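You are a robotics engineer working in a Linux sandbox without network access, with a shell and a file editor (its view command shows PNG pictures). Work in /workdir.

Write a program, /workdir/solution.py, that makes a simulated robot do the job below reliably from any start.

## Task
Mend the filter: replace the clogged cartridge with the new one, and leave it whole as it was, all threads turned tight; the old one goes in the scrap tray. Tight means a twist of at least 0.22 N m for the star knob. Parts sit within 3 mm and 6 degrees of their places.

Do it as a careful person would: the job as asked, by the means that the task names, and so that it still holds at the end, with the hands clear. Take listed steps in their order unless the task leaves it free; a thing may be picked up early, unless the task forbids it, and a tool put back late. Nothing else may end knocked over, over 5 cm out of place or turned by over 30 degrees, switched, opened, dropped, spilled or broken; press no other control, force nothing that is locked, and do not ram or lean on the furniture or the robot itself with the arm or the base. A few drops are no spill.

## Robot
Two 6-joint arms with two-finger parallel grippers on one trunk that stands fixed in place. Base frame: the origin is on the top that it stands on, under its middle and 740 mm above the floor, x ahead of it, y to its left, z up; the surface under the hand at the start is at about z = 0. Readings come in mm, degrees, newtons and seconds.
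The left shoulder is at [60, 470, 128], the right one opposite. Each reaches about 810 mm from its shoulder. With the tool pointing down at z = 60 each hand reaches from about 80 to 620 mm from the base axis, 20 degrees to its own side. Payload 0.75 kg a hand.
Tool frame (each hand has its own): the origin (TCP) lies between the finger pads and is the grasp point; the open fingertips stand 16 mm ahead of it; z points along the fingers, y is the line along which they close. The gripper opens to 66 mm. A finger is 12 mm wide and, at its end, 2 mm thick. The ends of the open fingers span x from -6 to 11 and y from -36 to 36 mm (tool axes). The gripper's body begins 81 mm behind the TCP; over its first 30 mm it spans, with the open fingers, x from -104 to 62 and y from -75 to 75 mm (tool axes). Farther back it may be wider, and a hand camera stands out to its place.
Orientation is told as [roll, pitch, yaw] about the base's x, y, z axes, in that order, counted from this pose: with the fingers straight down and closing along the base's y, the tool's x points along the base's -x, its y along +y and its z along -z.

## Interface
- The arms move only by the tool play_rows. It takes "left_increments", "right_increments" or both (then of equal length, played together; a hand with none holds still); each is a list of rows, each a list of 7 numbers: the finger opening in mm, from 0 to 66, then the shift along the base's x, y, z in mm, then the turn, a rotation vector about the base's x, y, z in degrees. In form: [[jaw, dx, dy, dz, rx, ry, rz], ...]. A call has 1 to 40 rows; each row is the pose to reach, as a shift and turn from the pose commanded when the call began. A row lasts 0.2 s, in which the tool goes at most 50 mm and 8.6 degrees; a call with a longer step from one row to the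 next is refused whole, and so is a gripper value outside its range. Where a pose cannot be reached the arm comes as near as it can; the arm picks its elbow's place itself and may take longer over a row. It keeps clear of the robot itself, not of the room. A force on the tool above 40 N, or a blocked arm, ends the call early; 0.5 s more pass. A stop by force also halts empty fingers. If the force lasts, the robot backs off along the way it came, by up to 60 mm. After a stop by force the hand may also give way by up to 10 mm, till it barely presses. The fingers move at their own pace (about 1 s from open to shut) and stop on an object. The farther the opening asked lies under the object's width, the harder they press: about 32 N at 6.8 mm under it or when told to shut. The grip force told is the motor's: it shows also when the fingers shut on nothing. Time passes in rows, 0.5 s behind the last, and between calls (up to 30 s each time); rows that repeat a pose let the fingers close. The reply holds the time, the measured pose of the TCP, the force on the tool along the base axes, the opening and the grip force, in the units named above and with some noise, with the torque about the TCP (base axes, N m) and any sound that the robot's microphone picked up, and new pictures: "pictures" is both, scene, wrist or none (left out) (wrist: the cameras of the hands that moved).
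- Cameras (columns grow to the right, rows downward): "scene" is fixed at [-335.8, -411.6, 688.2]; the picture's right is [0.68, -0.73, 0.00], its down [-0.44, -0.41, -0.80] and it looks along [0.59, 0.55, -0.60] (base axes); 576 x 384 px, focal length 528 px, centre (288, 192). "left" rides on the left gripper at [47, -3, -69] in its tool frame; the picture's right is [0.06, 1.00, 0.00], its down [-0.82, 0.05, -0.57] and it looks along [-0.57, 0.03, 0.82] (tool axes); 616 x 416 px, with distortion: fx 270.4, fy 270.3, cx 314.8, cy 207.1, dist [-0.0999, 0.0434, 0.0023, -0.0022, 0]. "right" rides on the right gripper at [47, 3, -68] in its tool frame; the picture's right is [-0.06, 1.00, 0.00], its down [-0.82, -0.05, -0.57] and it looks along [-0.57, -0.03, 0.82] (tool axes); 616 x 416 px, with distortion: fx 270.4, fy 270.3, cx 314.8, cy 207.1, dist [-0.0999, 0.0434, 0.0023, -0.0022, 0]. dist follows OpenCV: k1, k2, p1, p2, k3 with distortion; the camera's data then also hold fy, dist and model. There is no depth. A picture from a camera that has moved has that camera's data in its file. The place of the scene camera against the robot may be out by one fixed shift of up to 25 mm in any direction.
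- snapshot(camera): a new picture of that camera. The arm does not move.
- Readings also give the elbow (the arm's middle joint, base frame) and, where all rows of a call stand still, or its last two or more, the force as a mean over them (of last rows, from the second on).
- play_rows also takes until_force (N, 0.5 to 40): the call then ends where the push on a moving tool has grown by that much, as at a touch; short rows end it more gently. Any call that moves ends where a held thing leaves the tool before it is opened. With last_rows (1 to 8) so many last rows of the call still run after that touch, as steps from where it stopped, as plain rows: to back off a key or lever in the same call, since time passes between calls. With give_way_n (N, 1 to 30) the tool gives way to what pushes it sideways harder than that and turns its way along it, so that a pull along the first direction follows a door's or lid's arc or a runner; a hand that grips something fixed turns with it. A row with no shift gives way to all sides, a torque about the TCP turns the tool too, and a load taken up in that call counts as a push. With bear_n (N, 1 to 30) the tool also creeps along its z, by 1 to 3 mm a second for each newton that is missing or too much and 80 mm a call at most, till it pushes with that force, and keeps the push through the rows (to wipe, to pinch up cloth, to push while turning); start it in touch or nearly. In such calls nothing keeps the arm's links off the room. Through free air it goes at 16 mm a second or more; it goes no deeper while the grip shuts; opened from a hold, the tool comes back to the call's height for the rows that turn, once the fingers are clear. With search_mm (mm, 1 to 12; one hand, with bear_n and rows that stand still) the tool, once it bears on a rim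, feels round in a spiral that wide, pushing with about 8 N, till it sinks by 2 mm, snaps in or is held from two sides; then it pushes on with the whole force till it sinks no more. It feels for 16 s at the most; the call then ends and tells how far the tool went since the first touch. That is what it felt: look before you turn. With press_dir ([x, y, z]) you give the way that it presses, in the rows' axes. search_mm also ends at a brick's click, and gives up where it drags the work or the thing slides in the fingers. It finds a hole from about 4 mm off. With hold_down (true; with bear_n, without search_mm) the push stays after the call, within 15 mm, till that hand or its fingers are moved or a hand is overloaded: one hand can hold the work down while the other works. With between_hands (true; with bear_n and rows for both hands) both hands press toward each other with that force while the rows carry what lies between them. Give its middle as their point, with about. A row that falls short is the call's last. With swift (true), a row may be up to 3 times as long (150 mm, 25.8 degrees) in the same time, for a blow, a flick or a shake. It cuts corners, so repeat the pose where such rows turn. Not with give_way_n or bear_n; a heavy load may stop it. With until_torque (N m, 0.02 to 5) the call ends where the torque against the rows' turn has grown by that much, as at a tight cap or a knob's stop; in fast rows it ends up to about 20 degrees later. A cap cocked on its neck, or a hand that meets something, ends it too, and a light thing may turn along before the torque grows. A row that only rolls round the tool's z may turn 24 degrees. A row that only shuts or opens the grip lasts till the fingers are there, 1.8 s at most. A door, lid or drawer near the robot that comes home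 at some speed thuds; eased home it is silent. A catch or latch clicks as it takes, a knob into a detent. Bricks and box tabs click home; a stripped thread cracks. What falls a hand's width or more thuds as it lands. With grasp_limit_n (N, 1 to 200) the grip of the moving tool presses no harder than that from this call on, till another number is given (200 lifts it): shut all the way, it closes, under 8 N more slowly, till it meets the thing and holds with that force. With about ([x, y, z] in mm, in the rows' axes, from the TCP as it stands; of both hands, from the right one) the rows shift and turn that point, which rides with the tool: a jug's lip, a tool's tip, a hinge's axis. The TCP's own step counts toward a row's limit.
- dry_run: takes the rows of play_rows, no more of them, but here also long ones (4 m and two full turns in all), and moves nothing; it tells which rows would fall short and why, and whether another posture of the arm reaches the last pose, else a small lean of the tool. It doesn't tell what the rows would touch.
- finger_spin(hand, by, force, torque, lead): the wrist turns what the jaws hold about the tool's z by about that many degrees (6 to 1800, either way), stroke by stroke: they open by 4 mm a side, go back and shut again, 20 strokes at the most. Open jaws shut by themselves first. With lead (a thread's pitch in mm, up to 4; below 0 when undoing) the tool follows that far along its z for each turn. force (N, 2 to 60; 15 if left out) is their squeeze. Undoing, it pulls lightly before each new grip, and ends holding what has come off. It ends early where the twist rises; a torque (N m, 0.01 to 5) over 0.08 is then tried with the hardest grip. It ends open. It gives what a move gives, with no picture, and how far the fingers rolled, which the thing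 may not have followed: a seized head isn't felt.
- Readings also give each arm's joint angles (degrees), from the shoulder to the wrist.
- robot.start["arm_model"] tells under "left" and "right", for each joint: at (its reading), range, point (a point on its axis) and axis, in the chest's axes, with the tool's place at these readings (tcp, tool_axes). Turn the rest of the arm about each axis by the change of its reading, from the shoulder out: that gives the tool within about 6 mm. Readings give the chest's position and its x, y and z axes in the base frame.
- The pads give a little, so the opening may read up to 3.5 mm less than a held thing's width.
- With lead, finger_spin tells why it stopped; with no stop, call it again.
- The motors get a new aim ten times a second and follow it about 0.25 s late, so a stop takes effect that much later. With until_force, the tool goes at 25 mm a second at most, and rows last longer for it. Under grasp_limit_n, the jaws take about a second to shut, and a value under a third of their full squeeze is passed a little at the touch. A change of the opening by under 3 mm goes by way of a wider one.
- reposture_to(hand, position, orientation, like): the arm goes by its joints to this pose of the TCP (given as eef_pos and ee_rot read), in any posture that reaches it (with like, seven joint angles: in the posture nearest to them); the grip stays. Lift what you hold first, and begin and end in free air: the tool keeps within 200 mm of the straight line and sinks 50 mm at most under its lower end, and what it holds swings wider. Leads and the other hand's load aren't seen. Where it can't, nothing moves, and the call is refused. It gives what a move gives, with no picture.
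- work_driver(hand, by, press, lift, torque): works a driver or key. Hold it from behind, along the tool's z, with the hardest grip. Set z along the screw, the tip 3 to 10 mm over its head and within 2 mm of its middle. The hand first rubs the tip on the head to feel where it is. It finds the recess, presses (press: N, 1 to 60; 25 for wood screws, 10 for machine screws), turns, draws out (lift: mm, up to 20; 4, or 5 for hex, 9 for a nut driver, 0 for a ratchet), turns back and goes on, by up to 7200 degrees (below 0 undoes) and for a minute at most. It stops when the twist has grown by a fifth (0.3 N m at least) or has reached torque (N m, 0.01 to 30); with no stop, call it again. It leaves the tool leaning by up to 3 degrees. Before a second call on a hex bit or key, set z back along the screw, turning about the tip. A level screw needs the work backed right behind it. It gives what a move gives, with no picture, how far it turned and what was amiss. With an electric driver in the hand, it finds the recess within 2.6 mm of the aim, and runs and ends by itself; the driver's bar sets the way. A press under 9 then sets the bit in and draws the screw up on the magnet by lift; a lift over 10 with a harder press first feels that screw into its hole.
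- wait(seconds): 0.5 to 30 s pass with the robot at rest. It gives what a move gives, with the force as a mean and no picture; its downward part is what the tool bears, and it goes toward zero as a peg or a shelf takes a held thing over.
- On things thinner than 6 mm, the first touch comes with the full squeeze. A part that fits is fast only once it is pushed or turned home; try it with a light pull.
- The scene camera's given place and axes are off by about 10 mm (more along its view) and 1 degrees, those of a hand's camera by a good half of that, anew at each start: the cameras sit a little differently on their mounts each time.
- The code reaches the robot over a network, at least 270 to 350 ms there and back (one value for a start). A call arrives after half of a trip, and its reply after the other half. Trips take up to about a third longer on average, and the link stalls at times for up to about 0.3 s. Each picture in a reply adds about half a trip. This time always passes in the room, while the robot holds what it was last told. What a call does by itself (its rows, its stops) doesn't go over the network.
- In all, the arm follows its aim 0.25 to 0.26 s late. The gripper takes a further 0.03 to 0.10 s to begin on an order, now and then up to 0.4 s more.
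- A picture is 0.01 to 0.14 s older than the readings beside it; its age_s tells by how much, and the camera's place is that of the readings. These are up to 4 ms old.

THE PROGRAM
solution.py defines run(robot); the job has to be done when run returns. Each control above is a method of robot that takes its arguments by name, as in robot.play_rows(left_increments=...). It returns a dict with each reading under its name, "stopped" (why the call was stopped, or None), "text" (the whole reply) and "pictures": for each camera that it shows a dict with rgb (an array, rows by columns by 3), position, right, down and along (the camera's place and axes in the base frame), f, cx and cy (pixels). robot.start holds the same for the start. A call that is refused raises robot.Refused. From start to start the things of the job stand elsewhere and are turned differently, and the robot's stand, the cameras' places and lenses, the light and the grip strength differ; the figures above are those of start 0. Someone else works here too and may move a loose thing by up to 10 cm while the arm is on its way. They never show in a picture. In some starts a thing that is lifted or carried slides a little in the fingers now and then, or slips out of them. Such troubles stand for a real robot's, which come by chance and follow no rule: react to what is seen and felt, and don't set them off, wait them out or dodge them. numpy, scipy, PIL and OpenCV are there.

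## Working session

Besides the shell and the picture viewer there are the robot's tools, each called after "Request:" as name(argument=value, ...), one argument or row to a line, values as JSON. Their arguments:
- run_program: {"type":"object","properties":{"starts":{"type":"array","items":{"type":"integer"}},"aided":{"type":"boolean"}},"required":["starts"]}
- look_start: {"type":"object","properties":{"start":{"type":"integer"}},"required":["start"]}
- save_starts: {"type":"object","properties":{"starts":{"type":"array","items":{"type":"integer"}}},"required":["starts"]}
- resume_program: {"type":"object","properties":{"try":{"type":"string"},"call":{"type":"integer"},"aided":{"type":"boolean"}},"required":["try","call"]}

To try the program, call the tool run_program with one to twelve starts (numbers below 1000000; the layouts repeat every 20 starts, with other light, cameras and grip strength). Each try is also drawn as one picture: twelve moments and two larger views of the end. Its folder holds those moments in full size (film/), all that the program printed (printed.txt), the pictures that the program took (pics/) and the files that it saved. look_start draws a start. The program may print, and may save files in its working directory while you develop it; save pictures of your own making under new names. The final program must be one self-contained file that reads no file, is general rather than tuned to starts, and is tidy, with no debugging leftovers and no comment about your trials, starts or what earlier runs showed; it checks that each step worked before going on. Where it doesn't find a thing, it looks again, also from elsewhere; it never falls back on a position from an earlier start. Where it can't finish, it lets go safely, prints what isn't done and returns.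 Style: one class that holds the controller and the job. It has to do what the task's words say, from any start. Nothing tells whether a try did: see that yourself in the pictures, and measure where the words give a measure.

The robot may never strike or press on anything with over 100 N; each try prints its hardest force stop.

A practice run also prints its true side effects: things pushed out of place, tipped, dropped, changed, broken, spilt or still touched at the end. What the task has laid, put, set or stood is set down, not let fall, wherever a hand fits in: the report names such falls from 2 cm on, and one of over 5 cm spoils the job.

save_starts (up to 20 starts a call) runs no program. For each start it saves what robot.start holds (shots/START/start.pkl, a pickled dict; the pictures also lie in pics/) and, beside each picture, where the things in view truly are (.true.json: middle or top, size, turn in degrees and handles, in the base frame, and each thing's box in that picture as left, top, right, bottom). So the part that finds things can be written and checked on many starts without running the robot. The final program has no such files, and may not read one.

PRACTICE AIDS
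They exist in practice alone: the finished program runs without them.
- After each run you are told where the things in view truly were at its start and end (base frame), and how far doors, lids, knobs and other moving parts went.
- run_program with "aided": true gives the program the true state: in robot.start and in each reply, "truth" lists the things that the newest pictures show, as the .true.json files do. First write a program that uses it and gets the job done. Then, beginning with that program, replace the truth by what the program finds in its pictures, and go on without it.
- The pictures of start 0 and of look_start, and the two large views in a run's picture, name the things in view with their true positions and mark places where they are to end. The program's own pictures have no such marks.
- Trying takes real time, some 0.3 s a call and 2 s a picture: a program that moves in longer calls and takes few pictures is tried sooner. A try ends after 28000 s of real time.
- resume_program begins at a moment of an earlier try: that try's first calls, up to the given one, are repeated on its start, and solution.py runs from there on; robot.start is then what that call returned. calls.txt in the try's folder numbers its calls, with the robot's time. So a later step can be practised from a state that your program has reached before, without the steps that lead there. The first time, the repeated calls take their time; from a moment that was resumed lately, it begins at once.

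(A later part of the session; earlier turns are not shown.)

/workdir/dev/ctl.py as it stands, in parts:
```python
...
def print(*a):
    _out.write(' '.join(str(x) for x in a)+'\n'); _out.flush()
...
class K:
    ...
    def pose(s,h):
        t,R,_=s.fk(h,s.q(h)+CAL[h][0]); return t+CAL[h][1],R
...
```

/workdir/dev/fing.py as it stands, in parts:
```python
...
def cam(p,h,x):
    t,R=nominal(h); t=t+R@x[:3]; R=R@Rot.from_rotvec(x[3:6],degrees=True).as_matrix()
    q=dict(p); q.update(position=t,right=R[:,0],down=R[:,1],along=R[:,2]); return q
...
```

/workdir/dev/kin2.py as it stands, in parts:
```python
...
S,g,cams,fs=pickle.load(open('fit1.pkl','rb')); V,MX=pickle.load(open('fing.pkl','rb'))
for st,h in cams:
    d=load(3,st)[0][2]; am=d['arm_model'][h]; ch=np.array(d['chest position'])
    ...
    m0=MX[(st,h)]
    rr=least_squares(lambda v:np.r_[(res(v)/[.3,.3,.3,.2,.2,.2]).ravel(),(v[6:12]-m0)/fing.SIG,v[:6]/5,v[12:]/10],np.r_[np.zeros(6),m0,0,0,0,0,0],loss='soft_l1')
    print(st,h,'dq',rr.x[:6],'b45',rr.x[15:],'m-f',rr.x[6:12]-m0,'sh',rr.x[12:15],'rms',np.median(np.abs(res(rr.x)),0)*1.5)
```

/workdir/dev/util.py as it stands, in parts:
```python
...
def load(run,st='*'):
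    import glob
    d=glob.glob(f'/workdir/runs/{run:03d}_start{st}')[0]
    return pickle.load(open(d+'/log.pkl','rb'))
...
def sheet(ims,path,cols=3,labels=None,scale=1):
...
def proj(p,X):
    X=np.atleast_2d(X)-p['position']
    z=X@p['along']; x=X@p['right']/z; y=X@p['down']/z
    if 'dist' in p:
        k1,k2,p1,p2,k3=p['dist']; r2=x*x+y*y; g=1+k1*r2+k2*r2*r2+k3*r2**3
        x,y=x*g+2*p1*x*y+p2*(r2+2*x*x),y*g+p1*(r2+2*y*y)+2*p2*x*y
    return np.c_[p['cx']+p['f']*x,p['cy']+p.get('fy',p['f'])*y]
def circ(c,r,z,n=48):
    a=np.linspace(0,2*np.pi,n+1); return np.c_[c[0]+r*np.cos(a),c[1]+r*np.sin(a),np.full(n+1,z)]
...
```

```bash
cd /workdir/dev; grep -v "err" $(ls -d ../runs/*|tail -1)/out.txt | cut -c1-200
```

```text
332 wig [240.  -50.  183.5] [-0.6 -1.6 66.2] F [0.6, 2.2, 18.5] Tz -0.06 lag6 0.2 w 36.9 31.9 [('star kn', 240, -51, 171, 36, 1), ('oil fil', 240, -53, 78, -90, 0)]
338   down [240.  -52.6 176.8] [ 0.1  0.1 66.1] F [2.2, 6.2, 6.2] Tz -0.04 lag6 0.0 w 36.9 31.7 [('star kn', 240, -53, 165, 36, 0), ('oil fil', 240, -53, 78, -90, 0)]
339 eased [240.  -52.6 176.8] [ 0.1 -0.  66. ] F [1.9, 4.2, 5.7] Tz -0.02 lag6 0.0 w 36.9 32.3 [('star kn', 240, -53, 165, 36, 0), ('oil fil', 240, -53, 78, -90, 0)]
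341 turn [240.2 -53.3 176.1] [ -0.2  -0.2 -59.4] F [0.0, -0.5, 2.1] Tz 0.03 lag6 -0.5 w 36.9 31.8 [('star kn', 240, -53, 164, -89, 0), ('oil fil', 240, -53, 78, -90, 0)]
343 back [239.2 -53.7 176.2] [  0.3  -0.3 179.6] F [0.7, 0.1, 0.4] Tz 0.0 lag6 0.5 w 51.8 0.1 [('star kn', 240, -53, 164, -90, 0)]
348 shut [240.6 -53.  174.1] [  0.4  -0.2 179.9] F [-2.5, -3.7, 1.1] Tz 0.04 lag6 0.4 w 36.9 31.9 [('star kn', 240, -53, 164, -90, 0)]
349 turn [239.5 -52.4 173.3] [ -0.5  -0.1 -59. ] F [-1.9, 0.2, -1.1] Tz 0.03 lag6 -0.7 w 36.9 32.3 [('star kn', 240, -53, 163, 31, 0), ('oil fil', 240, -53, 78, -90, 0)]
351 back [240.7 -52.7 173.5] [  0.3  -0.3 179.7] F [-0.7, -2.8, -1.4] Tz 0.01 lag6 0.5 w 52.1 0.1 [('star kn', 240, -53, 163, 31, 0)]
353 shut [240.7 -52.9 173.6] [   0.4   -0.3 -179.9] F [-2.1, -4.9, -0.5] Tz 0.02 lag6 0.2 w 36.9 32.0 [('star kn', 240, -53, 163, 31, 0)]
354 turn [239.5 -52.4 172.7] [ -0.6  -0.1 -59.5] F [-1.3, -1.9, 0.1] Tz -0.02 lag6 -0.3 w 36.9 32.1 [('star kn', 240, -53, 162, 151, 0), ('oil fil', 240, -53, 78, -90, 0)]
356 back [240.6 -52.2 173.1] [   0.2   -0.2 -179.9] F [-0.2, -0.2, 0.1] Tz -0.02 lag6 0.2 w 52.1 0.0 [('star kn', 240, -53, 162, 151, 0)]
358 shut [240.9 -53.  173.2] [   0.4   -0.3 -179.8] F [-1.4, -2.5, -0.6] Tz -0.01 lag6 0.0 w 36.9 32.1 [('star kn', 240, -53, 162, 151, 0)]
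359 turn [239.5 -52.1 172.6] [ -0.6  -0.1 -59. ] F [-0.5, 0.2, -0.3] Tz -0.01 lag6 -0.8 w 36.9 31.9 [('star kn', 240, -53, 162, -88, 0), ('oil fil', 240, -53, 78, -90, 0)]
361 back [240.5 -52.5 172.9] [  0.3  -0.4 180. ] F [-0.6, -1.8, -0.9] Tz 0.04 lag6 0.2 w 52.1 0.0 [('star kn', 240, -53, 162, -89, 0)]
363 shut [241.4 -52.7 172.9] [  0.4  -0.3 180. ] F [-0.3, -3.8, 0.1] Tz 0.05 lag6 0.2 w 37.2 32.3 [('star kn', 240, -53, 162, -88, 0)]
364 turn [239.2 -52.  172.5] [ -0.6   0.  -59.2] F [0.3, -0.4, -0.9] Tz 0.02 lag6 -0.6 w 36.9 31.8 [('star kn', 240, -53, 161, 32, 0), ('oil fil', 240, -53, 78, -90, 0)]
366 back [240.2 -52.5 172.7] [  0.3  -0.4 180. ] F [-1.1, -4.9, -1.9] Tz 0.0 lag6 0.3 w 52.1 0.1 [('star kn', 240, -53, 161, 32, 0)]
369 shut [240.7 -52.7 168.6] [   0.5   -0.  -179.9] F [2.0, 4.8, 1.9] Tz -0.05 lag6 0.1 w 37.2 32.0 [('star kn', 240, -53, 161, 32, 0)]
370 turn [239.3 -52.1 168. ] [  0.1  -0.1 -59.1] F [2.4, 3.8, -0.7] Tz 0.02 lag6 -0.6 w 36.9 31.1 [('star kn', 240, -53, 160, 152, 0), ('oil fil', 240, -53, 78, -90, 0)]
372 back [239.5 -53.  167.2] [  0.2   0.2 179.9] F [1.3, 3.1, -0.4] Tz -0.02 lag6 0.4 w 52.1 0.0 [('star kn', 240, -53, 160, 152, 0)]
375 shut [240.7 -52.9 167.6] [   0.1    0.6 -179.9] F [0.3, 3.1, 4.0] Tz 0.03 lag6 0.2 w 37.2 31.9 [('star kn', 240, -53, 160, 152, 0)]
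376 turn [239.3 -52.2 167.4] [  0.5  -0.3 -59.1] F [0.4, 0.4, 0.0] Tz 0.02 lag6 -0.4 w 36.9 31.7 [('star kn', 240, -53, 159, -88, 0), ('oil fil', 240, -53, 78, -90, 0)]
378 back [240.7 -52.3 167.9] [ -0.    0.7 179.9] F [1.7, 1.7, 0.0] Tz -0.01 lag6 0.5 w 52.1 0.0 [('star kn', 240, -53, 159, -88, 0)]
380 shut [240.8 -52.8 168. ] [   0.     0.6 -180. ] F [-0.4, -1.7, -0.4] Tz 0.04 lag6 0.3 w 37.2 31.5 [('star kn', 240, -53, 159, -88, 0)]
381 turn [239.  -52.1 167.6] [  0.5  -0.3 -59. ] F [0.5, 3.4, 0.3] Tz 0.04 lag6 -0.5 w 36.9 31.2 [('star kn', 240, -53, 158, 32, 0), ('oil fil', 240, -53, 78, -90, 0)]
383 back [241.4 -52.3 168.1] [ -0.1   0.8 179.8] F [1.3, -0.2, -1.4] Tz -0.01 lag6 0.5 w 52.1 0.1 [('star kn', 240, -53, 158, 32, 0)]
385 shut [241.7 -52.7 168.2] [  -0.1    0.7 -179.8] F [0.0, -0.5, -0.5] Tz 0.02 lag6 0.0 w 37.2 31.9 [('star kn', 240, -53, 158, 32, 0)]
386 turn [238.4 -51.5 167.8] [  0.7  -0.2 -58.9] F [0.6, 1.8, 0.7] Tz 0.03 lag6 -0.5 w 37.2 32.2 [('star kn', 240, -53, 157, 152, 0), ('oil fil', 240, -53, 78, -90, 0)]
388 back [241.  -52.5 168.3] [  -0.2    0.7 -180. ] F [-0.8, -2.5, -1.0] Tz 0.04 lag6 0.3 w 52.1 0.1 [('star kn', 240, -53, 157, 152, 0)]
390 shut [241.5 -52.9 168.5] [  -0.1    0.8 -180. ] F [-0.2, -0.9, 0.0] Tz 0.04 lag6 0.3 w 37.2 31.7 [('star kn', 240, -53, 157, 152, 0)]
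391 fine 10 [241.8 -53.  168.6] [ -0.1   0.8 170.7] F [-1.4, -5.7, -0.1] Tz 0.06 lag6 -0.4 w 37.2 32.0 [('star kn', 240, -53, 157, 143, 0), ('oil fil', 240, -53, 78, -90, 0)]
392 fine 20 [241.7 -53.4 168.5] [ -0.2   0.7 160.7] F [-0.5, -1.9, 0.2] Tz 0.09 lag6 -0.5 w 37.2 31.5 [('star kn', 240, -53, 157, 133, 0), ('oil fil', 240, -53, 78, -90, 0)]
393 fine 30 [241.6 -53.8 168.6] [ -0.3   0.7 150.7] F [0.2, 0.2, 4.0] Tz 0.04 lag6 -0.4 w 37.2 32.0 [('star kn', 240, -53, 157, 123, 0), ('oil fil', 240, -53, 78, -90, 0)]
394 fine 40 [241.5 -54.1 168.6] [ -0.3   0.6 140.8] F [-0.9, -3.2, 1.8] Tz 0.08 lag6 -0.6 w 37.2 32.5 [('star kn', 240, -53, 157, 113, 0), ('oil fil', 240, -53, 78, -90, 0)]
395 fine 50 [241.2 -54.3 168.4] [ -0.3   0.6 130.7] F [-1.6, -3.3, -0.6] Tz 0.03 lag6 -0.5 w 37.2 32.4 [('star kn', 240, -53, 157, 103, 0), ('oil fil', 240, -53, 78, -90, 0)]
396 fine 60 [240.9 -54.5 168.4] [ -0.3   0.6 121.1] F [-2.4, -6.1, 1.0] Tz 0.06 lag6 -0.8 w 37.2 32.7 [('star kn', 240, -53, 157, 93, 0), ('oil fil', 240, -53, 78, -90, 0)]
397 fine 70 [240.6 -54.7 168.2] [ -0.3   0.6 111. ] F [-2.4, -5.2, -0.3] Tz 0.08 lag6 -0.7 w 37.2 31.7 [('star kn', 240, -53, 157, 83, 0), ('oil fil', 240, -53, 78, -90, 0)]
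398 fine 80 [240.3 -54.8 168.1] [ -0.4   0.5 101.1] F [-2.0, -5.7, -0.3] Tz 0.06 lag6 -0.7 w 37.2 32.1 [('star kn', 240, -53, 157, 73, 0), ('oil fil', 240, -53, 78, -90, 0)]
399 fine 90 [240.  -55.  168.4] [-0.5  0.5 90.6] F [-1.6, -2.6, 5.4] Tz 0.02 lag6 -0.3 w 37.2 32.4 [('star kn', 240, -53, 157, 63, 0), ('oil fil', 240, -53, 78, -90, 0)]
400 fine 100 [239.6 -54.8 168.4] [-0.5  0.4 80.8] F [-2.5, -5.6, 2.7] Tz 0.06 lag6 -0.4 w 37.2 31.9 [('star kn', 240, -53, 157, 53, 0), ('oil fil', 240, -53, 78, -90, 0)]
401 fine 110 [239.4 -54.9 168.6] [-0.6  0.3 71.1] F [-3.0, -5.3, 1.0] Tz 0.08 lag6 -0.7 w 37.2 32.0 [('star kn', 240, -53, 157, 43, 0), ('oil fil', 240, -53, 78, -90, 0)]
402 fine 120 [239.1 -54.7 168.6] [-0.6  0.2 61.7] F [-1.5, -4.3, 1.6] Tz 0.15 lag6 -1.3 w 37.2 31.8 [('star kn', 240, -53, 157, 34, 0), ('oil fil', 240, -53, 78, -90, 0)]
403 finer 123 [239.  -54.7 168.6] [-0.6  0.1 58.9] F [-1.8, -2.8, 2.8] Tz 0.21 lag6 -1.4 w 37.2 32.3 [('star kn', 240, -53, 157, 31, 0), ('oil fil', 240, -53, 78, -90, 0)]
404 finer 126 [238.9 -54.7 168.5] [-0.7  0.  56.2] F [-2.0, -3.1, 0.2] Tz 0.18 lag6 -1.8 w 37.2 32.1 [('star kn', 240, -53, 157, 28, 0), ('oil fil', 240, -53, 78, -90, 0)]
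405 finer 129 [238.7 -54.8 168.2] [-0.7 -0.  53.5] F [-3.1, -4.1, -0.7] Tz 0.3 lag6 -2.0 w 37.2 31.8 [('star kn', 240, -53, 157, 26, 0), ('oil fil', 240, -53, 78, -90, 0)]
406 finer 132 [238.6 -54.7 168.2] [-0.7  0.  50.8] F [-2.8, -3.6, 1.2] Tz 0.35 lag6 -2.3 w 37.2 31.8 [('star kn', 240, -53, 157, 23, 0), ('oil fil', 240, -53, 78, -90, 0)]
407 finer 135 [238.5 -54.7 168.2] [-0.8 -0.1 48.7] F [-0.9, -2.1, 2.5] Tz 0.4 lag6 -3.1 w 37.2 31.7 [('star kn', 240, -53, 157, 21, 0), ('oil fil', 240, -53, 78, -90, 0)]
408 finer 138 [238.5 -54.6 168.2] [-0.7 -0.2 46. ] F [-1.3, -3.4, -0.4] Tz 0.49 lag6 -3.4 w 37.2 32.0 [('star kn', 240, -53, 157, 18, 0), ('oil fil', 240, -53, 78, -90, 0)]
409 finer 141 [238.4 -54.6 168.2] [-0.7 -0.2 43.5] F [-1.7, -2.7, 1.3] Tz 0.52 lag6 -3.9 w 37.2 32.3 [('star kn', 240, -53, 157, 16, 0), ('oil fil', 240, -53, 78, -90, 0)]
410 finer 144 [238.3 -54.5 168.2] [-0.7 -0.2 40.7] F [-0.9, -2.8, 0.4] Tz 0.62 lag6 -4.1 w 37.2 32.1 [('star kn', 240, -53, 157, 13, 0), ('oil fil', 240, -53, 78, -90, 0)]
411 finer 147 [238.3 -54.4 168.3] [-0.7 -0.3 38.3] F [-2.3, -3.8, -0.4] Tz 0.7 lag6 -4.6 w 37.2 31.8 [('star kn', 240, -53, 157, 10, 0), ('oil fil', 240, -53, 78, -90, 0)]
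412 finer 150 [238.2 -54.3 168.3] [-0.8 -0.3 35.8] F [-1.7, -5.8, -0.3] Tz 0.79 lag6 -5.1 w 37.2 32.0 [('star kn', 240, -53, 157, 8, 0), ('oil fil', 240, -53, 78, -90, 0)]
413 finer 153 [238.2 -54.3 168.3] [-0.7 -0.4 33.1] F [-0.8, -4.6, 0.1] Tz 0.84 lag6 -5.5 w 37.2 32.0 [('star kn', 240, -53, 157, 5, 0), ('oil fil', 240, -53, 78, -90, 0)]
414 finer 156 [238.2 -54.  168.2] [-0.8 -0.5 30.6] F [-1.7, -7.2, -0.6] Tz 0.9 lag6 -5.9 w 37.2 31.6 [('star kn', 240, -53, 157, 3, 0), ('oil fil', 240, -53, 78, -90, 0)]
415 finer 159 [238.2 -53.9 168.2] [-0.7 -0.5 28.2] F [-1.2, -4.0, -0.6] Tz 1.0 lag6 -6.5 w 37.2 32.0 [('star kn', 240, -53, 157, 1, 0), ('oil fil', 240, -53, 78, -90, 0)]
416 finer 162 [238.2 -53.8 168.3] [-0.7 -0.5 25.7] F [-0.7, -4.5, 0.8] Tz 1.12 lag6 -7.0 w 37.2 32.0 [('star kn', 240, -53, 157, -1, 0), ('oil fil', 240, -53, 78, -90, 0)]
417 finer 165 [238.3 -53.7 168.3] [-0.7 -0.6 23.3] F [-0.7, -4.4, 0.3] Tz 1.13 lag6 -7.6 w 37.5 32.2 [('star kn', 240, -53, 157, -3, 0), ('oil fil', 240, -53, 78, -90, 0)]
418 finer 168 [238.5 -53.6 168.3] [-0.5 -0.7 20.3] F [0.4, -4.3, 0.7] Tz 1.16 lag6 -7.6 w 37.8 32.1 [('star kn', 240, -53, 157, -4, 0), ('oil fil', 240, -53, 78, -90, 0)]
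419 finer 171 [238.4 -53.7 168.4] [-0.5 -0.7 17.3] F [-1.5, -6.5, 0.7] Tz 1.16 lag6 -7.6 w 38.4 32.3 [('star kn', 240, -53, 157, -5, 0), ('oil fil', 240, -53, 78, -90, 0)]
420 finer 174 [237.7 -53.6 168.5] [-0.5 -0.6 14.4] F [-1.6, -5.8, -0.7] Tz 1.18 lag6 -7.6 w 38.8 31.7 [('star kn', 240, -53, 157, -6, 0), ('oil fil', 240, -53, 78, -90, 0)]
421 finer 177 [236.4 -53.6 168.4] [-0.6 -0.6 11.3] F [-3.5, -8.0, 0.5] Tz 1.21 lag6 -7.3 w 39.1 32.3 [('star kn', 239, -53, 157, -7, 0), ('oil fil', 239, -53, 78, -90, 0)]
422 finer 180 [235.3 -52.8 168.6] [-0.5 -0.7  8.2] F [-1.9, -4.6, 0.1] Tz 1.13 lag6 -7.1 w 39.4 31.9 [('star kn', 238, -52, 157, -8, 0), ('oil fil', 238, -52, 78, -91, 0)]
423 finer 183 [233.8 -52.3 168.2] [-0.6 -0.7  5.2] F [-3.3, -5.4, 0.4] Tz 1.03 lag6 -6.9 w 39.7 32.0 [('star kn', 238, -52, 157, -9, 0), ('oil fil', 238, -52, 78, -92, 0)]
424 finer 186 [232.7 -51.9 168.2] [-0.6 -0.7  2.1] F [-2.6, -3.1, 0.1] Tz 0.99 lag6 -6.7 w 39.7 31.9 [('star kn', 238, -51, 157, -9, 0), ('oil fil', 238, -51, 78, -92, 0)]
425 finer 189 [231.6 -51.7 168.5] [-0.5 -0.7 -1.2] F [-3.0, -3.7, 0.1] Tz 0.97 lag6 -6.3 w 40.0 32.1 [('star kn', 237, -51, 157, -10, 0), ('oil fil', 237, -51, 78, -93, 0)]
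426 finer 192 [230.7 -51.3 168.3] [-0.4 -0.6 -3.6] F [-2.9, -3.4, -0.3] Tz 0.99 lag6 -6.8 w 39.7 31.6 [('star kn', 237, -51, 157, -10, 0), ('oil fil', 237, -51, 78, -93, 0)]
427 finer 195 [230.8 -51.2 168.3] [-0.4 -0.6 -4.7] F [-2.4, -2.7, 1.5] Tz 1.34 lag6 -8.7 w 39.7 32.1 [('star kn', 237, -51, 157, -11, 0), ('oil fil', 237, -51, 78, -93, 0)]
```

```bash
cd /workdir/dev && python -c "
from util import *
import json,glob
D=[pickle.load(open(f'../shots/{s}/start.pkl','rb')) for s in range(20)]
sheet([d['pictures']['scene']['rgb'] for d in D],'/tmp/a.png',4,list(range(20)),.85)
T={}
for s,d in enumerate(D):
    t={}
    for f in glob.glob(f'../shots/{s}/**/*.true.json',recursive=True):
        j=json.load(open(f)); j=j if isinstance(j,list) else j.get('things',j)
        for x in j: t[x['name']]=x
    T[s]=t
    print(s,d['left_eef_pos'],d['right_eef_pos'],[(k[:5]+k[-4:],*map(int,v['centre'][:2]),int(v['yaw'])) for k,v in sorted(t.items()) if 'centre' in v and k not in('star knob','filter cover','clogged cartridge')])
pickle.dump(T,open('truth.pkl','wb'))
"
```

```text
0 [275.5, 85.3, 295.2] [296.1, -193.3, 296.5] [('new cidge', 225, -269, -105), ('oil fbowl', 240, -50, -90), ('oil fflet', 535, -46, -102), ('scraptray', 150, 224, -55)]
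1 [283.5, 56.6, 295.0] [280.1, -216.4, 319.4] [('new cidge', 153, -256, 37), ('oil fbowl', 240, -50, -90), ('oil fflet', 503, -165, -92), ('scraptray', 162, 208, -54)]
2 [284.3, 51.5, 295.0] [288.2, -203.6, 322.9] [('new cidge', 105, -147, -138), ('oil fbowl', 240, -50, -90), ('oil fflet', 540, 45, -87), ('scraptray', 256, 180, -85)]
3 [274.0, 89.6, 295.4] [270.5, -100.2, 317.1] [('new cidge', 213, -242, -124), ('oil fbowl', 190, 0, -90), ('oil fflet', 514, -86, -92), ('scraptray', 289, 230, -88)]
4 [305.5, 286.6, 323.9] [300.9, -470.1, 325.3] [('new cidge', 169, 330, -138), ('oil fbowl', 160, 50, 90)]
5 [396.9, 470.9, 291.4] [278.9, -217.9, 296.3] [('new cidge', 234, -226, -57), ('oil fbowl', 140, -50, -90), ('oil fflet', 401, -54, -89), ('scraptray', 156, 243, -119)]
6 [271.0, 99.2, 295.5] [293.2, -197.3, 296.1] [('new cidge', 131, -239, 119), ('oil fbowl', 240, -50, -90), ('oil fflet', 453, -126, -88), ('scraptray', 263, 239, -58)]
7 [396.7, 471.0, 289.8] [292.7, -197.5, 296.8] [('new cidge', 112, -260, 172), ('oil fbowl', 140, -50, -90), ('oil fflet', 377, 8, -72)]
8 [260.8, 124.3, 296.5] [259.8, -125.2, 317.5] [('new cidge', 164, -265, 50), ('oil fbowl', 190, 0, -90), ('oil fflet', 427, -94, -105), ('scraptray', 304, 263, -97)]
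9 [284.6, 46.8, 294.4] [304.6, -178.8, 296.4] [('new cidge', 164, -233, 30), ('oil fbowl', 140, -50, -90), ('oil fflet', 408, -130, -88), ('scraptray', 223, 219, -55)]
10 [278.1, 76.7, 294.8] [291.5, -199.5, 296.3] [('new cidge', 40, -190, -106), ('oil fbowl', 240, -50, -90), ('oil fflet', 523, -164, -103), ('scraptray', 236, 202, -125)]
11 [257.1, 131.1, 296.2] [266.7, -110.7, 322.2] [('new cidge', 266, -264, -136), ('oil fbowl', 190, 0, -90), ('oil fflet', 472, -90, -83), ('scraptray', 275, 281, -120)]
12 [306.4, 176.1, 296.0] [284.4, -52.9, 294.7] [('new cidge', 215, 212, -91), ('oil fbowl', 160, 50, 90), ('scraptray', 129, -209, 100)]
13 [279.8, 70.0, 295.1] [296.7, -191.3, 295.9] [('new cidge', 253, -222, -155), ('oil fbowl', 140, -50, -90), ('oil fflet', 461, -61, -93), ('scraptray', 232, 199, -115)]
14 [351.2, 459.2, 297.0] [300.7, -469.3, 325.3] [('new cidge', 263, 308, 31)]
15 [268.5, 107.0, 315.8] [264.0, -116.6, 295.6] [('new cidge', 177, -277, 39), ('oil fbowl', 190, 0, -90), ('oil fflet', 465, -84, -83), ('scraptray', 305, 249, -91)]
16 [272.6, 94.9, 295.6] [267.4, -108.9, 295.6] [('new cidge', 157, -242, -70), ('oil fbowl', 190, 0, -90), ('oil fflet', 467, -40, -80), ('scraptray', 162, 277, -53)]
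17 [269.4, 103.4, 295.3] [273.4, -92.4, 295.5] [('new cidge', 104, -237, 164), ('oil fbowl', 190, 0, -90), ('oil fflet', 473, -7, -89), ('scraptray', 261, 259, -87)]
18 [313.7, 163.5, 295.4] [274.1, -90.5, 295.9] [('new cidge', 159, -213, 78), ('oil fbowl', 190, 0, -90), ('oil fflet', 472, -32, -107), ('scraptray', 198, 252, -102)]
19 [262.6, 120.2, 318.7] [261.2, -123.1, 295.9] [('new cidge', 132, -247, -131), ('oil fbowl', 190, 0, -90), ('oil fflet', 440, -128, -98), ('scraptray', 240, 273, -91)]
```

View /tmp/a.png

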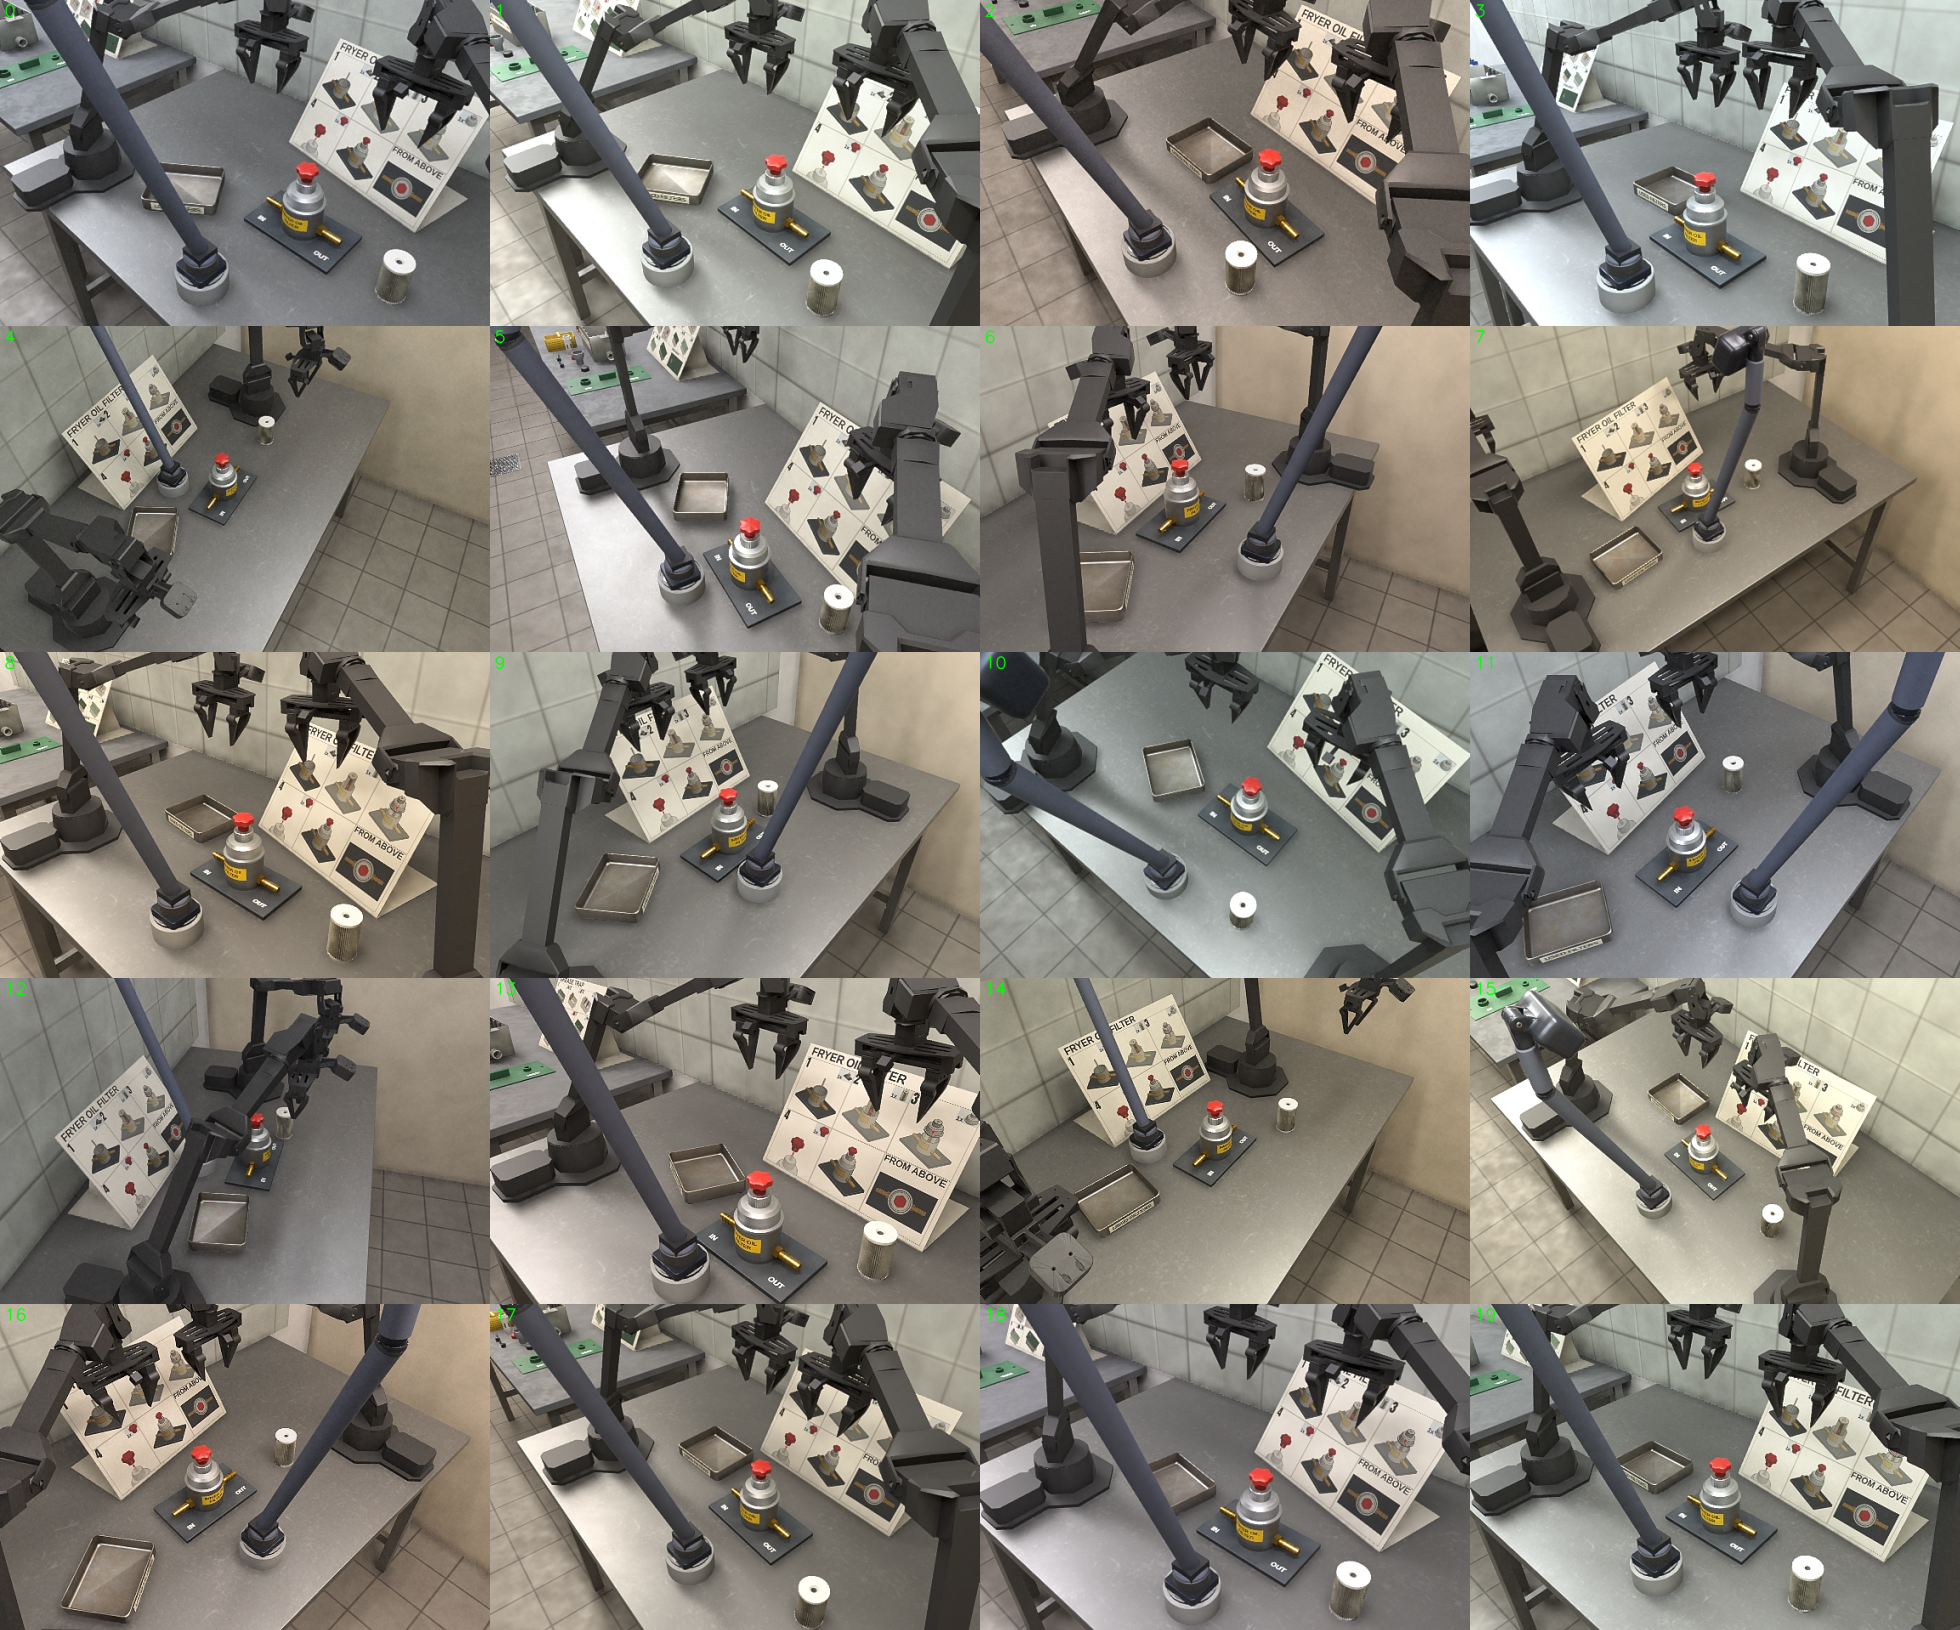

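```bash
cd /workdir/dev && sed -e "s/    print(st,h,'dq'.*/    OUT[(st,h)]=rr.x; print(st,h,rr.x)/" -e "s/^for st,h in cams:/OUT={}\nfor st,h in cams[:2]:/" -e "s/v\[12:\]\/10/v[12:15]\/10,v[15:]*100/" kin2.py > kin3.py && echo "pickle.dump(OUT,open('kin3.pkl','wb'))" >> kin3.py && python kin3.py && cat > geo.py <<'EOF'
from util import *
import fing, ctl, builtins
OUT=pickle.load(open('kin3.pkl','rb'))
def views(run,n0):
    log=load(run,0); k=ctl.K.__new__(ctl.K); k.chest=np.array([0,0,128.1]); V={}
    for i,(n,kw,o) in enumerate(log):
        if 'clock' in o: k.now=o
        for h,p in o.get('pictures',{}).items():
            if h=='scene' or i==0: continue
            t,R=k.pose(h); m=fing.cam(p,h,OUT[(0,h)][6:12]); m['position']=t+R@m['position']
            for a in('right','down','along'): m[a]=R@m[a]
            V[i+n0]=m
    return V
def crop(p,X,half,s,rings,c):
    u=proj(p,X)[0].round().astype(int); im=cv2.resize(p['rgb'],None,fx=s,fy=s,interpolation=cv2.INTER_CUBIC)
    for r,z in rings:
        for v in proj(p,circ(c,r,z,36)): cv2.circle(im,tuple(np.round((v+.5)*s-.5).astype(int)),1,(0,255,0),-1)
    im=np.pad(im,((half*s,)*2,(half*s,)*2,(0,0)))
    return im[u[1]*s:(u[1]+2*half)*s,u[0]*s:(u[0]+2*half)*s][::-1,::-1]
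if __name__=='__main__':
    V={**views(7,0),**views(8,93),**views(9,215)}
    cv=[(4.75,142),(20,142),(20,122),(33,122),(39,115),(44,84),(4,155)]
    ca=[(27,90),(27,85),(8,90),(5,87),(27,0)]
    sheet([crop(V[78],[240.5,-50,120],110,3,cv,[240.6,-50.3]),crop(V[103],[332,-529,40],82,4,[(r,z-77) for r,z in cv[:-1]],[332,-529]),
      crop(V[151],[225,-269,60],110,3,ca,[225,-269]),crop(V[141],[241,-51,90],82,4,[(42,80),(38,80),(4,155)],[241,-51]),
      crop(V[93],[240,-50,170],82,4,[(r,z+92.5) for r,z in cv[:-1]]+[(38,170),(42,80),(27,112)],[240.5,-50]),crop(V[53],[150,224,20],110,3,[],[0,0])],'/tmp/a.png',3)
EOF
python geo.py
```

```text
0 left [-0.45 -0.67 -0.5   3.53  1.18  1.76  2.53  0.03  1.25 -0.13  0.07 -0.27 -6.02  0.61 -3.07  0.    0.  ]
0 right [ -1.08  -0.21   0.31   5.67   0.77   3.59   0.98   1.98  -4.06  -0.46  -0.33  -0.38 -10.31   0.12   0.63   0.     0.  ]
```

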